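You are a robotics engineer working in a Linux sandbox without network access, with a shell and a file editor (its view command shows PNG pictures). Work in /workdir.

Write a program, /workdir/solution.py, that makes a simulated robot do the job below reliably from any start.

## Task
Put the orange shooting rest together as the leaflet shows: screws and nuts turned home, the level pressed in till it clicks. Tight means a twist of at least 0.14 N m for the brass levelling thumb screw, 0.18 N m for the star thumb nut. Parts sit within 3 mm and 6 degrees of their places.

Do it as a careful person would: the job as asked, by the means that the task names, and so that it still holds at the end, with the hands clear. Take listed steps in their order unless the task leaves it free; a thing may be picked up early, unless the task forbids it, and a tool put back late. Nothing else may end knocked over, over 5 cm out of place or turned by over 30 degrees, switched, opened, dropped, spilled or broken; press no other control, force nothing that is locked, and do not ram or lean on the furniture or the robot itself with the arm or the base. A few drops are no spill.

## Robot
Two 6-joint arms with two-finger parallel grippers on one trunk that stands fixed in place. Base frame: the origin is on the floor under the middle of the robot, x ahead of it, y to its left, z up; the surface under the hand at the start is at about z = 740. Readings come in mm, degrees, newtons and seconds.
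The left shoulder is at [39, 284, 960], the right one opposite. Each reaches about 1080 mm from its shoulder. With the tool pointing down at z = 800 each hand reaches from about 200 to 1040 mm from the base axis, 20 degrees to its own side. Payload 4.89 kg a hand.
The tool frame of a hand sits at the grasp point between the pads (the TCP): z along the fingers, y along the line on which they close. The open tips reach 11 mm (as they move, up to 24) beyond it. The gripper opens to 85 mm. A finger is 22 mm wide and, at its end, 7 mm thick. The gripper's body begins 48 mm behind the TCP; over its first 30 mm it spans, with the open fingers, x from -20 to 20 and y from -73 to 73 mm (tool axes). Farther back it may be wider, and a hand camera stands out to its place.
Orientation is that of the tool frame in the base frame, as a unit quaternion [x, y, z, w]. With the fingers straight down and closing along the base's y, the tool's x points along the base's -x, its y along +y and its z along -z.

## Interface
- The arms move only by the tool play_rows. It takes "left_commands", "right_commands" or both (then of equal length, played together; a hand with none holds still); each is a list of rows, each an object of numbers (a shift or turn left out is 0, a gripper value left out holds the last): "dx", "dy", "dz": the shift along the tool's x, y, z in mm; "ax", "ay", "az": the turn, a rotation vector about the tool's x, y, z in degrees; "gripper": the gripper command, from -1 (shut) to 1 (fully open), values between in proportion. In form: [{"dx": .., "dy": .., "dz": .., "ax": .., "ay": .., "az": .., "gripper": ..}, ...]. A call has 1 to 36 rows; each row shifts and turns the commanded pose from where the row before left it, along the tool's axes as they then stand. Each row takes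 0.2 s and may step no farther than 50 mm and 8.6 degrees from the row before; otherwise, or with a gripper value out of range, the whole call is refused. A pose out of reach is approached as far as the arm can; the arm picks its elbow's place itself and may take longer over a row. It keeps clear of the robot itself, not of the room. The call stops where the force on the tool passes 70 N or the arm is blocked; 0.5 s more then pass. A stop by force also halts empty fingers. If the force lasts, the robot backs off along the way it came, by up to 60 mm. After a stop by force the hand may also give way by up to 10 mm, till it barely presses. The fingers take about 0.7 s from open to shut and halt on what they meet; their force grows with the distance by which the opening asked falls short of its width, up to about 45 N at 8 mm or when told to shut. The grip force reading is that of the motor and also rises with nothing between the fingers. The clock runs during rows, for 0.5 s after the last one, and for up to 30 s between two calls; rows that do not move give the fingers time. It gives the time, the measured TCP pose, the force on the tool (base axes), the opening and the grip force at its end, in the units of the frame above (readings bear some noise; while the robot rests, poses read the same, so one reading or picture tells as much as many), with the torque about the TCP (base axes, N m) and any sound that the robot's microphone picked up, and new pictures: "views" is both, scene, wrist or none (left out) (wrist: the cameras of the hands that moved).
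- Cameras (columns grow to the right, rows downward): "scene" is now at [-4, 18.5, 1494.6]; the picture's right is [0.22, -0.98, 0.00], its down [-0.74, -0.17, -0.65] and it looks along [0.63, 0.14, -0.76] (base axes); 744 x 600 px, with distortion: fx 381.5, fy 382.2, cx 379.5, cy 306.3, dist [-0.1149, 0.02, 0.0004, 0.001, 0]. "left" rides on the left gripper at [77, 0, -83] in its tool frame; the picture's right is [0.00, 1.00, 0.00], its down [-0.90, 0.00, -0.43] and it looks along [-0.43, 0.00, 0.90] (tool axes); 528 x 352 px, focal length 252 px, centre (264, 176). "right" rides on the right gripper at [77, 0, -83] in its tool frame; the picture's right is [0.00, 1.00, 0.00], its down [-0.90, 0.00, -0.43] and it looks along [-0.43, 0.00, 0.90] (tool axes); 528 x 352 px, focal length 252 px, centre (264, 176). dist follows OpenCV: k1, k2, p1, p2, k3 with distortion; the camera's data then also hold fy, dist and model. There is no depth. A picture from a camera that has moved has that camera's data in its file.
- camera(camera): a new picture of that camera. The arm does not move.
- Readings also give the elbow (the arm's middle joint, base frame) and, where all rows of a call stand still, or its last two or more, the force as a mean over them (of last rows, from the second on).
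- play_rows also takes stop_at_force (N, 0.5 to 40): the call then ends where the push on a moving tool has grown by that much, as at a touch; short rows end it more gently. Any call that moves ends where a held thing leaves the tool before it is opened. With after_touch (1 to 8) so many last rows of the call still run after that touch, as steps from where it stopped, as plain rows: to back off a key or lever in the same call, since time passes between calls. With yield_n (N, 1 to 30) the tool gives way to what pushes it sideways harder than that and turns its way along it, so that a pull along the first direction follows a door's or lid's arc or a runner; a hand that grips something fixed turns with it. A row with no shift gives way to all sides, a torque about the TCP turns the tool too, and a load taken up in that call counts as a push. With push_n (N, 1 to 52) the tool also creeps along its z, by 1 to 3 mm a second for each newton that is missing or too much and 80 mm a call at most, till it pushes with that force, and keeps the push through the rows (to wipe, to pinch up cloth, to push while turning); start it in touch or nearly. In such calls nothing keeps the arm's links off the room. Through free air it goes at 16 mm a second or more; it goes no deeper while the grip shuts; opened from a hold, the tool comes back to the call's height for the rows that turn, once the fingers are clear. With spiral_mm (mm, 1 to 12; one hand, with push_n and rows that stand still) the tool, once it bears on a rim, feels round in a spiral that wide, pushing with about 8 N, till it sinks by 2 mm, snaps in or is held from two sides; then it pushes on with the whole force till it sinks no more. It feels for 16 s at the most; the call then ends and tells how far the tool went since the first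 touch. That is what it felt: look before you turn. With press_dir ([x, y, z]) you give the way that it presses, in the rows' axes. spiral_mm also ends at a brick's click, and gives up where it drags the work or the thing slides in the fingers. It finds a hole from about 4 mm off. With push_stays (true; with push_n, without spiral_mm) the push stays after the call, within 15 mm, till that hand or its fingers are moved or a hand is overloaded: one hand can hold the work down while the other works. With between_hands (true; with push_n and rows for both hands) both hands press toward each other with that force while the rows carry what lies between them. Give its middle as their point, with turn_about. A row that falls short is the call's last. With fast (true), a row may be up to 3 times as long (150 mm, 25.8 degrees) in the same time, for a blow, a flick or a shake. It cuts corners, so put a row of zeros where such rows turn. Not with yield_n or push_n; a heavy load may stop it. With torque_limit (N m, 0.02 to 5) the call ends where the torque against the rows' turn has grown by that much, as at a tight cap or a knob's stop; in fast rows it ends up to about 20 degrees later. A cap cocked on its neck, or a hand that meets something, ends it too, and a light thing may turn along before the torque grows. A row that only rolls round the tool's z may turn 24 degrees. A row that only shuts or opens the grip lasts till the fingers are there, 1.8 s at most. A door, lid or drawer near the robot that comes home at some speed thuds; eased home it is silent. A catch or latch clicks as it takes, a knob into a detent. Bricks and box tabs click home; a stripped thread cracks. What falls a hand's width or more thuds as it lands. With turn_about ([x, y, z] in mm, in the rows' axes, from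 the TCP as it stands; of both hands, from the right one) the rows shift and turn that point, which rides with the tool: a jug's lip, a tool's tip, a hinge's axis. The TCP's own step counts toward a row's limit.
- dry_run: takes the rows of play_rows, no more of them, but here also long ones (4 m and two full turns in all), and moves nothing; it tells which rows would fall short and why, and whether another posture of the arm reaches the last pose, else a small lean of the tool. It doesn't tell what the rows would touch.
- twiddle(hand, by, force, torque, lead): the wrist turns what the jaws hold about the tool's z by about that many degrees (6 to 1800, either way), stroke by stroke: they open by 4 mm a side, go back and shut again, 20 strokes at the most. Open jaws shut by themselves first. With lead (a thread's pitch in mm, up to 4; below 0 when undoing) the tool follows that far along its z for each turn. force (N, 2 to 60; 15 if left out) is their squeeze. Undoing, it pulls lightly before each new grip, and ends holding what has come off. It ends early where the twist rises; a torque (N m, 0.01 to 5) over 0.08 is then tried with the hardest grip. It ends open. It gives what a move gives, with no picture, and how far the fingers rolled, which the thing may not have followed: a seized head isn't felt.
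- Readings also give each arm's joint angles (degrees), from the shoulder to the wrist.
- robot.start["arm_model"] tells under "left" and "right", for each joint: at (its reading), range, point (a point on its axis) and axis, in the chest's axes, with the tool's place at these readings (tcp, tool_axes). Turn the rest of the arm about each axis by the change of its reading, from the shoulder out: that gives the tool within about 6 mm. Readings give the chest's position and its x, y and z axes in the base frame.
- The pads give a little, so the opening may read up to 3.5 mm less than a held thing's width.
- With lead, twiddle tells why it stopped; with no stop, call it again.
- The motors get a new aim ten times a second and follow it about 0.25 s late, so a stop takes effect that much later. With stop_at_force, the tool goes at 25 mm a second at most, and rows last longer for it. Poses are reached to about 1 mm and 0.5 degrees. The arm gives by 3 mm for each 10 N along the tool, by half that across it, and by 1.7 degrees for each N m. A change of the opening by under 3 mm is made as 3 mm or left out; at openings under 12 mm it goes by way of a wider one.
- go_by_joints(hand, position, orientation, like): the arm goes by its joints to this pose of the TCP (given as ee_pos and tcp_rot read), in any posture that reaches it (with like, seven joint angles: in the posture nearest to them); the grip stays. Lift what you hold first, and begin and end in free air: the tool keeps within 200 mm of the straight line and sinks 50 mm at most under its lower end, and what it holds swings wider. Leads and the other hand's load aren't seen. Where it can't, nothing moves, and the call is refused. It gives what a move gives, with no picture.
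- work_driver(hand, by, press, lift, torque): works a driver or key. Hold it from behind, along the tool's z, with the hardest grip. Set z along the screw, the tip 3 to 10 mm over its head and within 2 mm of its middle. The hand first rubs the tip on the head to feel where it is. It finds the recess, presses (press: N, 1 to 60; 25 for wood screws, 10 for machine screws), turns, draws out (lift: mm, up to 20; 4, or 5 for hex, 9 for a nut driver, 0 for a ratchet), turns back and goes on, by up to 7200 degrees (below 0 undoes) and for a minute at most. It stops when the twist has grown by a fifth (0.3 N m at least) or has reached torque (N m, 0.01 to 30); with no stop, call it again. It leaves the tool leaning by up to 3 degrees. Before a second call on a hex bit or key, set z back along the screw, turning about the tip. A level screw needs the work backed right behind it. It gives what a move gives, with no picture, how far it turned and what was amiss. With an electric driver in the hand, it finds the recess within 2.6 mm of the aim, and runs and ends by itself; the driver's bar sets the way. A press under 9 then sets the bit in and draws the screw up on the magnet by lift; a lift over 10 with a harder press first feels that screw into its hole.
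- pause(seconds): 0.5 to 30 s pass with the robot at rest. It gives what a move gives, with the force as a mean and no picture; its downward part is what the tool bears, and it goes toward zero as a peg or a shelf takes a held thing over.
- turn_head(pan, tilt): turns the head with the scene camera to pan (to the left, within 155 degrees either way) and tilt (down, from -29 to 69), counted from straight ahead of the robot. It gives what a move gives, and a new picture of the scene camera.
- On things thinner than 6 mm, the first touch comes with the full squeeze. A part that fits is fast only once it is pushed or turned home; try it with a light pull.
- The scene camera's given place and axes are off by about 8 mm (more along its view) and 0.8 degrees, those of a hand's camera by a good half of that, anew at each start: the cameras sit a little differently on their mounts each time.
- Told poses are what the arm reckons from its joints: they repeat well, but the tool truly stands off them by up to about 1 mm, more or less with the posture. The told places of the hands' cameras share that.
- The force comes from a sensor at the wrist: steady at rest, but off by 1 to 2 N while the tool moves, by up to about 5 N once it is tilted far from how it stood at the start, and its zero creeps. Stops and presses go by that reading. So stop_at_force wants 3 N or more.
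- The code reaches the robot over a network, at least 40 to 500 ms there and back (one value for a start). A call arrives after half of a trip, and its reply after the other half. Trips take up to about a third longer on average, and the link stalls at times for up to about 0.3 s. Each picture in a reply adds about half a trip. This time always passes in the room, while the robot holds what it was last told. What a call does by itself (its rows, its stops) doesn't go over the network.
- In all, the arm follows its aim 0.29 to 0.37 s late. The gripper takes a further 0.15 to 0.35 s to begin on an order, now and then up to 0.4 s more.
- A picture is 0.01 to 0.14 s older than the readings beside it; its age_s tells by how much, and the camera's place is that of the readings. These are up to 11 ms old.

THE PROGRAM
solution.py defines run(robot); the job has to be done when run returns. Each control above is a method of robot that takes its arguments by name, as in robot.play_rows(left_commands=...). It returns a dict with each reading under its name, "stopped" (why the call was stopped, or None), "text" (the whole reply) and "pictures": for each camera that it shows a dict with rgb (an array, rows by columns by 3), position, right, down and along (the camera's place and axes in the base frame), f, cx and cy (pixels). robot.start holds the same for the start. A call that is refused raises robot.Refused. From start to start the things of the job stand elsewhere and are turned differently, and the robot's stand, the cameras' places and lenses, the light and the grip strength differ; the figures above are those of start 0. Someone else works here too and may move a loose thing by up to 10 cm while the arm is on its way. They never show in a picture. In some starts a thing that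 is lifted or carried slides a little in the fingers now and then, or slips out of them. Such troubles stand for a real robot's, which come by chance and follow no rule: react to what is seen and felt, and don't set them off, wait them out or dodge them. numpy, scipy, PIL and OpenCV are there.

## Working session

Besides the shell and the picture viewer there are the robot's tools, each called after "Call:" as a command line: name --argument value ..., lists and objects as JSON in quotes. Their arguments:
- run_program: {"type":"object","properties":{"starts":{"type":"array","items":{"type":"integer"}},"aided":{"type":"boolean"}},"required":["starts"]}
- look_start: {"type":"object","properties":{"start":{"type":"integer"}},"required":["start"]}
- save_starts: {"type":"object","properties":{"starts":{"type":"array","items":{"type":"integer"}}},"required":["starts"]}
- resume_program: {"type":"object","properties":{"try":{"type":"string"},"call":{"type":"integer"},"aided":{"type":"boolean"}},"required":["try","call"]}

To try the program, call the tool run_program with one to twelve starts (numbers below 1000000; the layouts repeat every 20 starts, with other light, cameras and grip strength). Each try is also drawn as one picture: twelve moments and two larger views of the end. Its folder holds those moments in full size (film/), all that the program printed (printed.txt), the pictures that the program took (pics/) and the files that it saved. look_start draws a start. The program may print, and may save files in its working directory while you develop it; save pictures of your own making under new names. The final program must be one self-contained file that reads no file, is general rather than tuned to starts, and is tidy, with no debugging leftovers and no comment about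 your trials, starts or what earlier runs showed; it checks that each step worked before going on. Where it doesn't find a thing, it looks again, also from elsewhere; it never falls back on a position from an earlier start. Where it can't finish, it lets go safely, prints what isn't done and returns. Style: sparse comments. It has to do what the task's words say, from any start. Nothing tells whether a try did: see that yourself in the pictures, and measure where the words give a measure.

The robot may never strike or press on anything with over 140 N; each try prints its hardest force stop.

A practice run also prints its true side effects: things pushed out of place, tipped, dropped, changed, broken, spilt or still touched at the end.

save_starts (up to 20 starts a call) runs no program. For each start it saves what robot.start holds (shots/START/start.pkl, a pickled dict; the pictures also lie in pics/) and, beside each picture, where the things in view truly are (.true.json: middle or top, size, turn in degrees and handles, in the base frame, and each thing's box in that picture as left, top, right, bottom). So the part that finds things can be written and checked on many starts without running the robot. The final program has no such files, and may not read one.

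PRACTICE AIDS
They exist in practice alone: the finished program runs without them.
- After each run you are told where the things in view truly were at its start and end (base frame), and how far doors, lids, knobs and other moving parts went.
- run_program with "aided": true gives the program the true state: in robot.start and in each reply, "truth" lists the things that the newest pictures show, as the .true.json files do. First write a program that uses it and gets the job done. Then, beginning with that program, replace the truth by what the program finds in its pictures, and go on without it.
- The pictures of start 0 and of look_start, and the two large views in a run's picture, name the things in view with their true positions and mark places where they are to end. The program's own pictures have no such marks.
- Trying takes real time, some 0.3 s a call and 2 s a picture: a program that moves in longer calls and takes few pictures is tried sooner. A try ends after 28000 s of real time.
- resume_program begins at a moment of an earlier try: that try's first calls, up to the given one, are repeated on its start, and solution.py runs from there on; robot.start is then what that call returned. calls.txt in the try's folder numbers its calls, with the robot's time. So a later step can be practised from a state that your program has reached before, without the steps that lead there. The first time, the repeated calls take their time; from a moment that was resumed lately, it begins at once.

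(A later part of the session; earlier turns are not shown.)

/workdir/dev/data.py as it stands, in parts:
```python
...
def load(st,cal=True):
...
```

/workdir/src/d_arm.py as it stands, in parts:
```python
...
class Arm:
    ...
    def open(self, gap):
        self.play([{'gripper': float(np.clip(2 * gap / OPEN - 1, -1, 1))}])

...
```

```bash
cd /workdir && cat runs/013*/log.txt | cut -c1-420
```

```text
51 102 restored /workdir/runs/011_start1/ck/0051.pkl 0.49443284677376553
51 102 === checkpoint step 0 call 51 pics 0 cpu 0
55 107   rec screw near q 0.58 [-155.1  142.     4.1] tilt 91 yaw 96
55 107 MOVE screw left w 30 lean 60 tilt 31>60 from [-155.1  142.     4.1] tilt 91 yaw 17 to [ 62.5 108.3   4. ] tilt 0 yaw 0 
58 111 reach screw q 0.68 [1.3 0.4 0.1] true d[ 1.1  0.5 -0.6] tilt 92/92 yaw 106
62 119    . play l 21 {'stop_at_force': 4.0} [421.8 147.8 770.4] F [ 0.2 -0.3 -2.1] gap 43.3  
67 124    . play l 1  [420.9 146.9 769.6] F [ 0.1 -0.4 -2.3] gap 30.0  
68 126    . play l 8 {'stop_at_force': 20} [421.  147.1 791.7] F [-0.3 -0.9 -3.4] gap 30.0  
70 132 still screw q 0.54 [-0.5  0.1  0.4] [ 0.2 -2.3  0.7] true d[-0.2  0.1  0.2] tilt 0/2 yaw -1
70 132 slid screw q 0.64 [-3.4 -0.8  4. ] [ 0.8 -4.7  0.6] true d[-1.1  1.1 -4.1] tilt 0/4 yaw -1
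70 132 guide [ 0.4  0.2 -0. ] [0. 0. 0.]
74 138    . play l 33 {'stop_at_force': 4.0} [688.  111.  827.4] F [ 2.8 -2.6 -2.2] gap 30.0 STOP stopped in row 14 (left hand): the force on the tool changed by as much as was asked; the commanded pose now lies on the row's line, as far along as the tool got stopped in row 14 (left hand): the force on the tool changed by as much as was asked; the commanded pose now lies on the row's line, as far along as the tool go
74 138 height 17.2
75 144    . play l 2 {'push_n': 10, 'spiral_mm': 4, 'press_dir': [-0.9, -0.01, 0.43]} [687.2 110.1 809.4] F [ 3.1 -2.4 -2.1] gap 29.6 STOP stopped in row 2 (left hand): it sank and bears again, or is held from two sides; the commanded pose is now the measured one the left tool went since the first touch: [-0.7, -0.9, -17.6] | stopped in row 2 (left hand): it sank and bears again, or is held from two sides; the comman
75 144 height -0.6
83 159   rec screw near q 0.66 [ 61.6 109.6   8.5] tilt 4 yaw -59
83 159 SEATED screw [ 61.6 109.6   8.5] tilt 4 yaw 0 misfit 4.5 4.4 [-0.9  1.3  4.5] true d[-0.2  0.6 -0. ] tilt 0/4 yaw -8
83 159 MOVE screw left w 30 lean 0 tilt 4>4 from [ 61.6 109.6   8.5] tilt 4 yaw 0 to [ 61.6 109.6   8.5] tilt 4 yaw 0 BLOCKED by column
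87 166   rec column near q 0.67 [101.1 162.5   0.3] tilt 0 yaw -6
87 166 MOVE column left w 18 lean 0 tilt 0>0 from [101.1 162.5   0.3] tilt 0 yaw -6 to [ 75.  220.    3.5] tilt 0 yaw 0 
90 173 reach column q 0.77 [-0.4 -0.7 -0.1] true d[-0.8 -0.2  0.1] tilt 0/0 yaw -96
94 181    . play l 21 {'stop_at_force': 4.0} [725.5 182.4 847.8] F [ 0.  -0.3  0.4] gap 31.2  
97 185    . play l 1  [725.7 182.3 848. ] F [ 0.4 -0.3  0.3] gap 17.9  
98 187    . play l 6 {'stop_at_force': 20} [726.4 181.7 861.9] F [ 0.3  0.4 -2.9] gap 17.9  
100 189 still column q 0.75 [-0.2  0.   0.4] [ 0.2 -0.1  0.1] true d[-1.1 -0.1  0.3] tilt 0/0 yaw -90
100 189 slid column q 0.75 [-0.5  0.1  0.8] [0.4 0.1 0.4] true d[-0.9 -0.2 -0.1] tilt 0/0 yaw -90
100 189 guide [-0.2  0.2  0.1] [ 0.  0. -0.]
104 200    . play l 36 {'stop_at_force': 4.0} [698.9 240.2 866.5] F [-0.3 -0.2 -2.2] gap 17.9  
105 204    . play l 21 {'stop_at_force': 4.0} [699.3 240.3 852.2] F [ 0.   0.  -1.8] gap 17.9 STOP stopped in row 16 (left hand): the force on the tool changed by as much as was asked; the commanded pose now lies on the row's line, as far along as the tool got stopped in row 16 (left hand): the force on the tool changed by as much as was asked; the commanded pose now lies on the row's line, as far along as the tool g
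105 204 height 0.6
108 208 MOVE screw left w 30 lean 0 tilt 4>4 from [ 61.6 109.6   8.5] tilt 4 yaw 0 to [ 61.6 109.6   8.5] tilt 4 yaw 0 
111 212 reach screw q 0.72 [-0.6  0.4 -0.3] true d[-0.9  1.2 -0.3] tilt 0/4 yaw -8
115 220    . play l 21 {'stop_at_force': 4.0} [688.  125.3 819.4] F [0.5 0.  0.1] gap 43.3  
117 277    . twid l 0 {'hand': 'left', 'by': 720, 'force': 20, 'torque': 0.2, 'lead': 1.25} [687.6 126.  817.4] F [ 0.4 -0.6  0. ] gap 44.1  fingers rolled: 720.0 | strokes: 6
117 277 twiddle time: 277.0
left_ee_pos: [687.6, 126.0, 817.4]
left_tcp_rot: [0.254, 0.966, 0.032, -0.029]
left_wrist_force: [0.4, -0.6, 0.0]
left_mean force: [0.74, -0.53, 0.02]
left_wrist_torque: [0.09, 0.05, 0.01]
left_finger_gap: 44.1
left_grasp_force: 0.1
left_joint angles: [15.2, 40.0, 0.0, 84.3, 120.9, 93.6, -14.2]
left_elbow: [322.0, 340.9, 1284.9]
right_ee_pos: [414.3, -692.5, 1069.9]
right_tcp_rot: [0.217, 0.976, 0.001, 0.0]
right_wrist_force: [-0.2, -0.4, 0.5]
right_mean force: [-0.09, -0.36, 0.46]
right_wrist_torque: [0.05, -0.01, -0.01]
right_finger_gap: 85.1
right_grasp_force: 0.2
right_joint angles: [-55.1, -8.0, 0.0, 108.1, 100.0, 89.9, -30.0]
right_elbow: [32.0, -367.9, 1381.2]
chest position: [-0.2, 0.0, 960.0]
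chest axes: [[1.0, 0.0, 0.0], [0.0, 1.0, 0.0], [0.0, 0.0, 1.0]]
head pan, tilt: [1.0, 52.0]
fingers rolled: 720.0
strokes: 6
118 334    . twid l 0 {'hand': 'left', 'by': 720, 'force': 20, 'torque': 0.2, 'lead': 1.25} [688.2 125.8 815.5] F [0.3 0.  0.1] gap 44.1  fingers rolled: 720.0 | strokes: 6
118 334 twiddle time: 333.8
left_ee_pos: [688.2, 125.8, 815.5]
left_tcp_rot: [0.258, 0.965, 0.029, -0.027]
left_wrist_force: [0.3, 0.0, 0.1]
left_mean force: [0.05, 0.08, 0.14]
left_wrist_torque: [0.01, 0.04, 0.0]
left_finger_gap: 44.1
left_grasp_force: 0.1
left_joint angles: [15.1, 40.1, 0.0, 84.5, 121.6, 93.3, -14.8]
left_elbow: [321.8, 342.0, 1284.8]
right_ee_pos: [414.3, -692.5, 1069.9]
right_tcp_rot: [0.217, 0.976, 0.001, 0.0]
right_wrist_force: [-0.1, -0.3, 0.3]
right_mean force: [-0.07, -0.18, 0.29]
right_wrist_torque: [0.03, -0.01, 0.0]
right_finger_gap: 85.1
right_grasp_force: 0.0
right_joint angles: [-55.1, -8.0, 0.0, 108.1, 100.0, 89.9, -30.0]
right_elbow: [32.0, -367.9, 1381.2]
chest position: [-0.2, 0.0, 960.0]
chest axes: [[1.0, 0.0, 0.0], [0.0, 1.0, 0.0], [0.0, 0.0, 1.0]]
head pan, tilt: [1.0, 52.0]
fingers rolled: 720.0
strokes: 6
119 398    . twid l 0 {'hand': 'left', 'by': 720, 'force': 20, 'torque': 0.2, 'lead': 1.25} [687.4 126.8 813.8] F [0.3 0.1 0.6] gap 44.1 STOP the twist at the wrist rose to the torque asked for fingers rolled: 681.0 | strokes: 7 | stopped: the twist at the wrist rose to the torque asked for
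119 398 twiddle time: 397.6
left_ee_pos: [687.4, 126.8, 813.8]
left_tcp_rot: [0.141, 0.989, 0.028, -0.026]
left_wrist_force: [0.3, 0.1, 0.6]
left_mean force: [0.37, -0.16, 0.77]
left_wrist_torque: [0.01, 0.03, 0.01]
left_finger_gap: 44.1
left_grasp_force: 0.0
left_joint angles: [14.9, 40.2, 0.0, 84.6, 121.5, 92.9, -1.2]
left_elbow: [323.0, 343.1, 1284.9]
right_ee_pos: [414.3, -692.5, 1069.9]
right_tcp_rot: [0.217, 0.976, 0.001, 0.0]
right_wrist_force: [0.0, -0.2, 0.3]
right_mean force: [0.01, -0.17, 0.31]
right_wrist_torque: [0.02, 0.01, 0.0]
right_finger_gap: 85.1
right_grasp_force: 0.1
right_joint angles: [-55.1, -8.0, 0.0, 108.1, 100.0, 89.9, -30.0]
right_elbow: [32.0, -367.9, 1381.2]
chest position: [-0.2, 0.0, 960.0]
chest axes: [[1.0, 0.0, 0.0], [0.0, 1.0, 0.0], [0.0, 0.0, 1.0]]
head pan, tilt: [1.0, 52.0]
fingers rolled: 681.0
strokes: 7
stopped: the twist at the wrist rose to the torque asked for
127 408   rec screw near q 0.72 [ 61.6 108.4   1.1] tilt 1 yaw -65
127 408 SEATED screw [ 61.6 108.4   1.1] tilt 1 yaw 0 misfit 3.0 1.1 [-0.9  0.2 -2.9] true d[-0.7  0.8 -0.3] tilt 0/1 yaw -1
127 408 === checkpoint step 1 call 127 pics 13 cpu 9
131 414   rec screw near q 0.62 [-206.7  274.3   -7.9] tilt 72 yaw 73
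131 414 MOVE screw right w 30 lean 75 tilt 15>3 from [-206.7  274.3   -7.9] tilt 72 yaw 90 to [-274.9  100.    -8.5] tilt 72 yaw 0 
136 433 reach screw q 0.47 [ 0.1  0.3 -0.3] true d[-0.4 -0.4  0.3] tilt 72/72 yaw -90
140 441    . play r 21 {'stop_at_force': 4.0} [412.5 332.3 774.9] F [0.2 0.4 0.3] gap 42.9  
144 446    . play r 1  [412.5 332.2 774.1] F [0.1 0.1 0.9] gap 28.9  
145 448    . play r 6 {'stop_at_force': 20} [413.4 332.  788.5] F [ 0.4  0.7 -1.5] gap 28.9  
147 452 still screw q 0.37 [ 0.1 -0.3  0.9] [ 0.2 -0.7 -0.7] true d[-0.3 -0.6 -0.2] tilt 72/71 yaw -139
147 452 slid screw q 0.44 [-1.6 -0.5  3.2] [ 0.2 -0.6 -0. ] true d[ 1.6 -0.6 -2.4] tilt 72/71 yaw -139
151 457    . play r 15 {'stop_at_force': 4.0} [386.6 120.1 774.2] F [-0.2  0.1  0.5] gap 28.9 STOP stopped in row 11 (right hand): the force on the tool changed by as much as was asked; the commanded pose now lies on the row's line, as far along as the tool got stopped in row 11 (right hand): the force on the tool changed by as much as was asked; the commanded pose now lies on the row's line, as far along as the tool
151 457 height -2.9
159 476   rec screw near q 0.59 [-276.7  100.    -8.3] tilt 72 yaw -1
159 476 MOVE screw left w 30 lean 30 tilt 42>30 from [-276.7  100.    -8.3] tilt 72 yaw 0 to [  62.5 -108.3    4. ] tilt 0 yaw 0 
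162 482 reach screw q 0.74 [-0.2 -0.  -0. ] true d[-0.  -0.3  0.7] tilt 72/73 yaw -138
166 491    . play l 21 {'stop_at_force': 4.0} [398.8 120.7 769.3] F [-0.2 -1.2  2.7] gap 43.3  
171 496    . play l 1  [399.2 120.7 769.4] F [ 0.3 -0.9  3. ] gap 28.9  
172 498    . play l 6 {'stop_at_force': 20} [399.  120.7 783.2] F [ 0.  -0.9  1.3] gap 28.9  
174 503 still screw q 0.54 [-0.8  0.3 -0. ] [-0.4 -0.8  0.2] true d[-0.  -0.4  0.9] tilt 1/1 yaw 150
174 503 slid screw q 0.57 [-1.7  0.3  1.2] [-0.2 -1.1  0.1] true d[ 1.  -1.5  0.3] tilt 1/1 yaw 150
174 503 guide [-0.4 -0.6 -0.4] [ 0. -0.  0.]
178 511    . play l 33 {'stop_at_force': 4.0} [680.8 -82.2 817.3] F [-2.7  1.   0.3] gap 28.9 STOP stopped in row 22 (left hand): the force on the tool changed by as much as was asked; the commanded pose now lies on the row's line, as far along as the tool got stopped in row 22 (left hand): the force on the tool changed by as much as was asked; the commanded pose now lies on the row's line, as far along as the tool g
178 511 height 5.3
179 518    . play l 2 {'push_n': 10, 'spiral_mm': 4, 'press_dir': [0.49, 0.01, 0.87]} [679.8 -82.1 817.3] F [-2.5  0.4  0.3] gap 28.9 STOP stopped in row 2 (left hand): it sank and bears again, or is held from two sides; the commanded pose is now the measured one the left tool went since the first touch: [-0.9, 0.2, -0.2] | stopped in row 2 (left hand): it sank and bears again, or is held from two sides; the commande
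179 518 height 5.5
188 539   rec screw near q 0.54 [  61.1 -108.9    8.5] tilt 1 yaw -62
188 539 SEATED screw [  61.1 -108.9    8.5] tilt 1 yaw 0 misfit 4.7 0.8 [-1.4 -0.7  4.5] true d[-0.3 -0.5  0.1] tilt 0/1 yaw 150
188 539 MOVE screw right w 30 lean 0 tilt 1>1 from [  61.1 -108.9    8.5] tilt 1 yaw 0 to [  61.1 -108.9    8.5] tilt 1 yaw 0 BLOCKED by bag
192 546   rec bag near q 0.66 [  31.4 -164.6    0.9] tilt 1 yaw -1
192 546 MOVE bag right w 50 lean -15 tilt 15>15 from [  31.4 -164.6    0.9] tilt 1 yaw -1 to [ -80. -200.   -0.] tilt 0 yaw 0 
195 551 reach bag q 0.67 [ 0.7  0.  -1.1] true d[ 1.  -0.9 -0.9] tilt 0/1 yaw 179
199 559    . play r 21 {'stop_at_force': 4.0} [ 652.6 -145.2  788.8] F [0.  0.9 0.4] gap 63.1  
204 565    . play r 1  [ 651.4 -145.2  788.5] F [ 0.   0.5 -0.3] gap 49.8  
205 567    . play r 7 {'stop_at_force': 20} [ 652.5 -145.2  806.7] F [-0.5  0.2 -3.9] gap 49.8  
207 569 still bag q 0.66 [-1.3 -0.6  0.2] [ 0.2 -0.4 -0.2] true d[ 0.9 -0.  -0.1] tilt 1/1 yaw -180
207 569 slid bag q 0.66 [-1.4 -0.7  0.2] [ 0.4 -0.4 -0.1] true d[ 1.  -0.1 -0.2] tilt 1/1 yaw -180
211 574    . play r 15 {'stop_at_force': 4.0} [ 538.5 -179.9  788.8] F [ 0.   0.5 -2.6] gap 49.8 STOP stopped in row 7 (right hand): the force on the tool changed by as much as was asked; the commanded pose now lies on the row's line, as far along as the tool got stopped in row 7 (right hand): the force on the tool changed by as much as was asked; the commanded pose now lies on the row's line, as far along as the too
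211 574 height 1.1
214 579 MOVE screw right w 30 lean 0 tilt 1>1 from [  61.1 -108.9    8.5] tilt 1 yaw 0 to [  61.1 -108.9    8.5] tilt 1 yaw 0 
217 583 reach screw q 0.70 [ 0.1 -0.3 -0.5] true d[-0.2 -0.7 -0.4] tilt 0/1 yaw 150
221 591    . play r 21 {'stop_at_force': 4.0} [686.6 -90.1 819.5] F [ 0.1  0.1 -0.1] gap 42.9  
223 646    . twid r 0 {'hand': 'right', 'by': 720, 'force': 20, 'torque': 0.2, 'lead': 1.25} [686.6 -89.8 818.1] F [ 0.6 -0.2 -0.6] gap 44.1  fingers rolled: 720.0 | strokes: 6
223 646 twiddle time: 646.5
left_ee_pos: [415.9, 692.8, 1070.2]
left_tcp_rot: [-0.216, 0.976, -0.002, 0.0]
left_wrist_force: [0.8, 0.0, 0.3]
left_mean force: [0.43, -0.13, 0.06]
left_wrist_torque: [0.0, 0.15, 0.01]
left_finger_gap: 43.3
left_grasp_force: 0.0
left_joint angles: [-54.9, -7.8, 0.0, 107.9, 100.0, 89.9, -29.9]
left_elbow: [33.0, 369.1, 1380.9]
right_ee_pos: [686.6, -89.8, 818.1]
right_tcp_rot: [-0.14, 0.99, 0.017, -0.007]
right_wrist_force: [0.6, -0.2, -0.6]
right_mean force: [0.69, -0.29, -0.68]
right_wrist_torque: [0.04, 0.09, -0.01]
right_finger_gap: 44.1
right_grasp_force: 0.0
right_joint angles: [16.2, 40.2, 0.0, 84.6, 124.3, 88.0, 0.1]
right_elbow: [321.1, -337.2, 1285.0]
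chest position: [-0.2, 0.0, 960.0]
chest axes: [[1.0, 0.0, 0.0], [0.0, 1.0, 0.0], [0.0, 0.0, 1.0]]
head pan, tilt: [1.0, 52.0]
fingers rolled: 720.0
strokes: 6
224 703    . twid r 0 {'hand': 'right', 'by': 720, 'force': 20, 'torque': 0.2, 'lead': 1.25} [686.9 -89.7 817. ] F [ 0.7  0.2 -1.2] gap 44.1  fingers rolled: 720.0 | strokes: 6
224 703 twiddle time: 702.6
left_ee_pos: [415.9, 692.8, 1070.2]
left_tcp_rot: [-0.216, 0.976, -0.002, 0.0]
left_wrist_force: [0.4, 0.1, 0.4]
left_mean force: [0.39, -0.12, 0.33]
left_wrist_torque: [0.0, 0.08, 0.01]
left_finger_gap: 43.3
left_grasp_force: 0.0
left_joint angles: [-54.9, -7.8, 0.0, 107.9, 100.0, 89.9, -29.9]
left_elbow: [33.0, 369.1, 1380.9]
right_ee_pos: [686.9, -89.7, 817.0]
right_tcp_rot: [-0.144, 0.989, 0.017, -0.011]
right_wrist_force: [0.7, 0.2, -1.2]
right_mean force: [0.62, -0.15, -1.1]
right_wrist_torque: [-0.01, 0.12, 0.0]
right_finger_gap: 44.1
right_grasp_force: 0.0
right_joint angles: [16.2, 40.4, 0.0, 84.3, 123.8, 87.9, -0.5]
right_elbow: [322.9, -337.0, 1284.0]
chest position: [-0.2, 0.0, 960.0]
chest axes: [[1.0, 0.0, 0.0], [0.0, 1.0, 0.0], [0.0, 0.0, 1.0]]
head pan, tilt: [1.0, 52.0]
fingers rolled: 720.0
strokes: 6
225 767    . twid r 0 {'hand': 'right', 'by': 720, 'force': 20, 'torque': 0.2, 'lead': 1.25} [686.3 -89.7 816.4] F [ 0.2 -0.2 -0.6] gap 44.1 STOP the twist at the wrist rose to the torque asked for fingers rolled: 691.0 | strokes: 7 | stopped: the twist at the wrist rose to the torque asked for
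225 767 twiddle time: 766.7
left_ee_pos: [415.8, 692.8, 1070.2]
left_tcp_rot: [-0.216, 0.976, -0.002, 0.0]
left_wrist_force: [0.3, 0.1, 0.3]
left_mean force: [0.32, -0.02, 0.23]
left_wrist_torque: [-0.01, 0.06, 0.0]
left_finger_gap: 43.3
left_grasp_force: 0.0
left_joint angles: [-54.9, -7.8, 0.0, 107.9, 100.0, 89.9, -29.9]
left_elbow: [33.0, 369.1, 1380.9]
right_ee_pos: [686.3, -89.7, 816.4]
right_tcp_rot: [-0.197, 0.98, 0.016, -0.007]
right_wrist_force: [0.2, -0.2, -0.6]
right_mean force: [0.08, -0.32, -0.43]
right_wrist_torque: [0.04, 0.02, -0.01]
right_finger_gap: 44.1
right_grasp_force: 0.1
right_joint angles: [16.2, 40.3, 0.0, 84.6, 124.3, 88.1, -6.4]
right_elbow: [322.1, -336.1, 1284.1]
chest position: [-0.2, 0.0, 960.0]
chest axes: [[1.0, 0.0, 0.0], [0.0, 1.0, 0.0], [0.0, 0.0, 1.0]]
head pan, tilt: [1.0, 52.0]
fingers rolled: 691.0
strokes: 7
stopped: the twist at the wrist rose to the torque asked for
233 777   rec screw near q 0.67 [  62.  -109.6    0.6] tilt 0 yaw -51
233 777 SEATED screw [  62.  -109.6    0.6] tilt 0 yaw 0 misfit 3.8 0.5 [-0.5 -1.3 -3.4] true d[ 0.2 -0.9 -0.9] tilt 0/0 yaw 156
233 777 === checkpoint step 2 call 233 pics 30 cpu 19
239 791   rec screw near q 0.69 [-215.7  334.1   -9. ] tilt 71 yaw 79
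239 791 MOVE screw right w 30 lean 75 tilt 4>3 from [-215.7  334.1   -9. ] tilt 71 yaw 80 to [-264.7   75.3   -8.5] tilt 72 yaw 45 
244 815 reach screw q 0.50 [-0.1  1.3 -0.2] true d[-0.3 -0.  -0.6] tilt 72/71 yaw -100
248 823    . play r 21 {'stop_at_force': 4.0} [415.2 390.7 773.9] F [ 0.  -0.1 -0.7] gap 43.3  
252 827    . play r 1  [415.1 391.4 774.3] F [-0.5  0.4 -0.2] gap 30.0  
253 829    . play r 6 {'stop_at_force': 20} [415.1 391.4 788.5] F [-0.2  0.  -2. ] gap 30.0  
255 832 still screw q 0.41 [-0.1  0.3  0.3] [-0.  -1.2  0. ] true d[-0.8 -0.8  0.1] tilt 72/71 yaw -142
255 832 slid screw q 0.46 [-0.1  0.4  0.5] [ 0.2 -3.8 -0.5] true d[-0.6 -0.6 -0.8] tilt 72/68 yaw -142
259 838    . play r 15 {'stop_at_force': 4.0} [386.6 122.5 774.6] F [ 0.5  0.2 -0.6] gap 30.0 STOP stopped in row 7 (right hand): the force on the tool changed by as much as was asked; the commanded pose now lies on the row's line, as far along as the tool got stopped in row 7 (right hand): the force on the tool changed by as much as was asked; the commanded pose now lies on the row's line, as far along as the tool g
259 838 height 0.3
267 856   rec screw near q 0.59 [-265.7   75.9   -8.1] tilt 73 yaw 62
267 856 MOVE screw left w 30 lean 30 tilt 43>30 from [-265.7   75.9   -8.1] tilt 73 yaw 47 to [-125.    0.    4.] tilt 0 yaw 0 
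270 863 reach screw q 0.71 [-0.3 -0.7  0.5] true d[-1.2 -0.6  0.2] tilt 72/73 yaw -156
273 870    . play l 21 {'stop_at_force': 4.0} [394.3 133.2 769.7] F [-2.  -0.6  3. ] gap 43.3  
278 876    . play l 1  [393.6 132.4 769.5] F [-2.2 -0.7  2.7] gap 29.6  
279 878    . play l 6 {'stop_at_force': 20} [394.  133.  783.2] F [-1.7 -0.2  1.9] gap 29.6  
281 882 still screw q 0.56 [-1.1 -0.1 -0.4] [ 0.6 -1.  -0.3] true d[-0.3 -0.3  0.8] tilt 1/1 yaw 141
281 882 slid screw q 0.62 [-3.9 -0.3  2.4] [0.7 0.4 0.1] true d[ 2.6 -2.1 -0.3] tilt 1/1 yaw 141
281 882 guide [-0.4  0.  -0.5] [ 0.  -0.  -0.1]
285 891    . play l 33 {'stop_at_force': 4.0} [490.7  24.6 816.4] F [-1.7 -0.2 -1.4] gap 29.6 STOP stopped in row 22 (left hand): the force on the tool changed by as much as was asked; the commanded pose now lies on the row's line, as far along as the tool got stopped in row 22 (left hand): the force on the tool changed by as much as was asked; the commanded pose now lies on the row's line, as far along as the tool g
285 891 height 5.8
286 908    . play l 2 {'push_n': 10, 'spiral_mm': 4, 'press_dir': [0.49, -0.01, 0.87]} [488.7  25.7 815.5] F [-13.4  -8.1   6.5] gap 28.9  the left tool went since the first touch: [-2.0, 1.2, -0.7]
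286 908 height 4.9
295 920   rec screw near q 0.74 [-128.1    0.9    8.4] tilt 0 yaw -48
295 920 SEATED screw [-128.1    0.9    8.4] tilt 0 yaw 0 misfit 5.4 0.5 [-3.1  0.9  4.4] true d[-0.7  0.4  0. ] tilt 0/0 yaw 132
295 920 MOVE screw left w 30 lean 0 tilt 0>0 from [-128.1    0.9    8.4] tilt 0 yaw 0 to [-128.1    0.9    8.4] tilt 0 yaw 0 
298 926 reach screw q 0.75 [ 0.5 -0.2 -0.3] true d[-0.2  0.1 -0.3] tilt 0/1 yaw 132
302 934    . play l 21 {'stop_at_force': 4.0} [496.8  19.8 819.1] F [ 0.7  0.4 -0.1] gap 42.9  
305 991    . twid l 0 {'hand': 'left', 'by': 720, 'force': 20, 'torque': 0.2, 'lead': 1.25} [496.7  20.2 817.5] F [-0.4  0.6 -0.1] gap 44.1  fingers rolled: 720.0 | strokes: 6
305 991 twiddle time: 991.4
left_ee_pos: [496.7, 20.2, 817.5]
left_tcp_rot: [0.247, 0.969, 0.007, -0.001]
left_wrist_force: [-0.4, 0.6, -0.1]
left_mean force: [-0.47, 0.25, -0.23]
left_wrist_torque: [-0.07, -0.03, 0.01]
left_finger_gap: 44.1
left_grasp_force: 0.1
left_joint angles: [29.7, 28.0, 0.0, 106.6, 134.3, 90.7, 1.1]
left_elbow: [229.9, 315.1, 1334.9]
right_ee_pos: [415.4, -692.2, 1074.3]
right_tcp_rot: [0.216, 0.976, -0.001, 0.003]
right_wrist_force: [0.8, -0.7, -1.2]
right_mean force: [0.85, -0.44, -1.08]
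right_wrist_torque: [0.11, 0.13, -0.01]
right_finger_gap: 42.9
right_grasp_force: 0.0
right_joint angles: [-55.0, -8.3, 0.0, 107.8, 99.9, 89.8, -30.1]
right_elbow: [30.9, -366.1, 1380.9]
chest position: [-0.2, 0.0, 960.0]
chest axes: [[1.0, 0.0, 0.0], [0.0, 1.0, 0.0], [0.0, 0.0, 1.0]]
head pan, tilt: [1.0, 52.0]
fingers rolled: 720.0
strokes: 6
306 1048    . twid l 0 {'hand': 'left', 'by': 720, 'force': 20, 'torque': 0.2, 'lead': 1.25} [496.4  20.5 816.4] F [-0.3  1.   0.1] gap 44.1  fingers rolled: 720.0 | strokes: 6
306 1048 twiddle time: 1048.4
left_ee_pos: [496.4, 20.5, 816.4]
left_tcp_rot: [0.246, 0.969, 0.007, -0.004]
left_wrist_force: [-0.3, 1.0, 0.1]
left_mean force: [-0.67, 0.97, 0.03]
left_wrist_torque: [-0.13, -0.02, -0.01]
left_finger_gap: 44.1
left_grasp_force: 0.0
left_joint angles: [29.6, 28.2, 0.0, 106.4, 133.8, 90.6, 1.2]
left_elbow: [231.1, 315.0, 1334.9]
right_ee_pos: [415.4, -692.2, 1074.3]
right_tcp_rot: [0.216, 0.976, -0.001, 0.003]
right_wrist_force: [0.9, -0.2, -1.3]
right_mean force: [1.1, -0.2, -1.2]
right_wrist_torque: [0.04, 0.13, -0.01]
right_finger_gap: 42.9
right_grasp_force: 0.1
right_joint angles: [-55.0, -8.3, 0.0, 107.8, 99.9, 89.8, -30.1]
right_elbow: [30.9, -366.1, 1380.9]
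chest position: [-0.2, 0.0, 960.0]
chest axes: [[1.0, 0.0, 0.0], [0.0, 1.0, 0.0], [0.0, 0.0, 1.0]]
head pan, tilt: [1.0, 52.0]
fingers rolled: 720.0
strokes: 6
307 1110    . twid l 0 {'hand': 'left', 'by': 720, 'force': 20, 'torque': 0.2, 'lead': 1.25} [496.3  20.6 815.8] F [ 0.4 -0.5 -0.1] gap 44.1 STOP the twist at the wrist rose to the torque asked for fingers rolled: 691.0 | strokes: 7 | stopped: the twist at the wrist rose to the torque asked for
307 1110 twiddle time: 1110.5
left_ee_pos: [496.3, 20.6, 815.8]
left_tcp_rot: [0.157, 0.988, 0.013, -0.002]
left_wrist_force: [0.4, -0.5, -0.1]
left_mean force: [0.24, -0.18, -0.15]
left_wrist_torque: [0.08, 0.08, 0.0]
left_finger_gap: 44.1
left_grasp_force: 0.0
left_joint angles: [29.9, 28.3, 0.0, 106.3, 133.9, 91.3, 11.9]
left_elbow: [231.0, 312.9, 1334.1]
right_ee_pos: [415.4, -692.2, 1074.3]
right_tcp_rot: [0.216, 0.976, -0.001, 0.003]
right_wrist_force: [1.1, -0.2, -1.5]
right_mean force: [1.1, -0.35, -1.3]
right_wrist_torque: [0.03, 0.17, -0.01]
right_finger_gap: 42.9
right_grasp_force: 0.0
right_joint angles: [-55.0, -8.3, 0.0, 107.8, 99.9, 89.8, -30.1]
right_elbow: [30.9, -366.1, 1380.9]
chest position: [-0.2, 0.0, 960.0]
chest axes: [[1.0, 0.0, 0.0], [0.0, 1.0, 0.0], [0.0, 0.0, 1.0]]
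head pan, tilt: [1.0, 52.0]
fingers rolled: 691.0
strokes: 7
stopped: the twist at the wrist rose to the torque asked for
315 1121   rec screw near q 0.74 [-131.3    4.     1.6] tilt 6 yaw -62
315 1121 SEATED screw [-131.3    4.     1.6] tilt 6 yaw 0 misfit 4.7 5.9 [-6.3  4.  -2.4] true d[-1.2  1.   0. ] tilt 0/6 yaw 146
315 1121 === checkpoint step 3 call 315 pics 43 cpu 26
319 1128   rec level near q 0.76 [-218.9  186.3  -11.9] tilt 1 yaw -63
319 1128 MOVE level left w 22 lean 15 tilt 14>15 from [-218.9  186.3  -11.9] tilt 1 yaw 0 to [-75.   0.  35.] tilt 0 yaw 0 
322 1135 reach level q 0.90 [ 0.3  0.1 -0.1] true d[-0.3  0.1  0.7] tilt 0/1 yaw 158
326 1143    . play l 21 {'stop_at_force': 4.0} [410.8 204.6 772.9] F [0.2 0.  0.5] gap 35.7  
331 1148    . play l 1  [410.  204.5 773.9] F [ 0.3 -0.2  0. ] gap 21.7  
332 1150    . play l 6 {'stop_at_force': 20} [409.8 204.5 787.6] F [ 0.4 -0.1  1.1] gap 21.7  
334 1153 still level q 0.77 [-0.  -0.5 -0. ] [-0.1  1.  -0. ] true d[ 0.2 -0.2  0.1] tilt 1/1 yaw 143
334 1153 slid level q 0.79 [-0.1 -0.6  0.3] [0.4 2.8 0.1] true d[ 0.  -0.3 -0.2] tilt 1/3 yaw 143
334 1153 guide [-1.9  0.5 -0.9] [-0.  0. -0.]
338 1158    . play l 21 {'stop_at_force': 4.0} [551.6  18.6 828.3] F [ 0.6 -0.2  0.7] gap 21.7 STOP stopped in row 8 (left hand): the force on the tool changed by as much as was asked; the commanded pose now lies on the row's line, as far along as the tool got stopped in row 8 (left hand): the force on the tool changed by as much as was asked; the commanded pose now lies on the row's line, as far along as the tool go
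338 1158 height 8.4
339 1161    . play l 2 {'push_n': 10, 'spiral_mm': 4, 'press_dir': [-0.24, -0.0, 0.97]} [551.   18.5 823.2] F [0.3 0.  1. ] gap 21.7 STOP stopped in row 2 (left hand): it sank and bears again, or is held from two sides; the commanded pose is now the measured one the left tool went since the first touch: [-0.7, -0.1, -5.2] | stopped in row 2 (left hand): it sank and bears again, or is held from two sides; the commande
339 1161 height 3.3
340 1164    . play l 10 {'push_n': 35, 'press_dir': [-0.25, 0.0, 0.97]} [551.5  17.9 818.3] F [-5.6  3.6 32.3] gap 21.7  heard: snap
340 1164 height -1.6
351 1178   rec level near q 0.07 [-74.9  -2.5  49.1] tilt 170 yaw 118
383 1232   rec level near q 0.10 [  53.  -307.1   19.3] tilt 89 yaw 21
405 1270 Traceback (most recent call last):
  File "solution.py", line 1714, in run
    save(job,i); job.fit(*step)
                 ~~~~~~~^^^^^^^
  File "solution.py", line 1606, in fit
    self.lookout.find(part)
    ~~~~~~~~~~~~~~~~~^^^^^^
  File "solution.py", line 1409, in find
    for pose, _ in self.guesses([part], views, near)[:3] if views else ():
                   ~~~~~~~~~~~~^^^^^^^^^^^^^^^^^^^^^
  File "solution.py", line 1361, in guesses
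    pose, _, quality = recognise(kind, chosen, point, span, world, kind.name in ('jaw', 'cradle'))
                       ~~~~~~~~~^^^^^^^^^^^^^^^^^^^^^^^^^^^^^^^^^^^^^^^^^^^^^^^^^^^^^^^^^^^^^^^^^^
  File "solution.py", line 1685, in recognise
    T,e,q=_rec(kind,views,centre,span,world,thorough); near=min(norm(v.eye-centre) for v in views)<260
          ~~~~^^^^^^^^^^^^^^^^^^^^^^^^^^^^^^^^^^^^^^^
  File "solution.py", line 832, in recognise
    scores = sweep(shape, poses, offsets, views, cell)
  File "solution.py", line 792, in sweep
    plane = np.tensordot(weights.astype(np.float32), windows[layer, v, u], 1)
                                                     ~~~~~~~^^^^^^^^^^^^^
numpy._core._exceptions._ArrayMemoryError: Unable to allocate 13.5 GiB for an array with shape (339, 3275, 3275) and data type float32
```

```bash
cd /workdir && cat > dev/dbg.py <<'EOF'
import sys,glob,cv2,numpy as np,re
run,pat=sys.argv[1:3]; a,b=(int(sys.argv[3]),int(sys.argv[4])) if len(sys.argv)>3 else (0,99999)
fs=[f for f in sorted(glob.glob('/workdir/runs/%s*/dbg/*.jpg'%run)) if re.search(pat,f.split('/')[-1]) and a<=int(f.split('/')[-1][:4])<=b][:int(sys.argv[5]) if len(sys.argv)>5 else 16]
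ims=[cv2.imread(f) for f in fs]; c=min(4,len(ims))
while len(ims)%c: ims.append(ims[0]*0)
cv2.imwrite('/workdir/pics/a.png',np.vstack([np.hstack(ims[i:i+c]) for i in range(0,len(ims),c)])); print(len(fs))
EOF
python dev/dbg.py 013 'still|slid'; python -c "
import pickle;s=pickle.load(open('shots/1/start.pkl','rb'));print(s['arm_model']['left']['range'])"
```

```text
16
[[-170.0, 170.0], [-95.0, 112.0], [0.0, 0.0], [2.0, 164.0], [-66.0, 273.0], [-170.0, 170.0], [-175.0, 175.0]]
```

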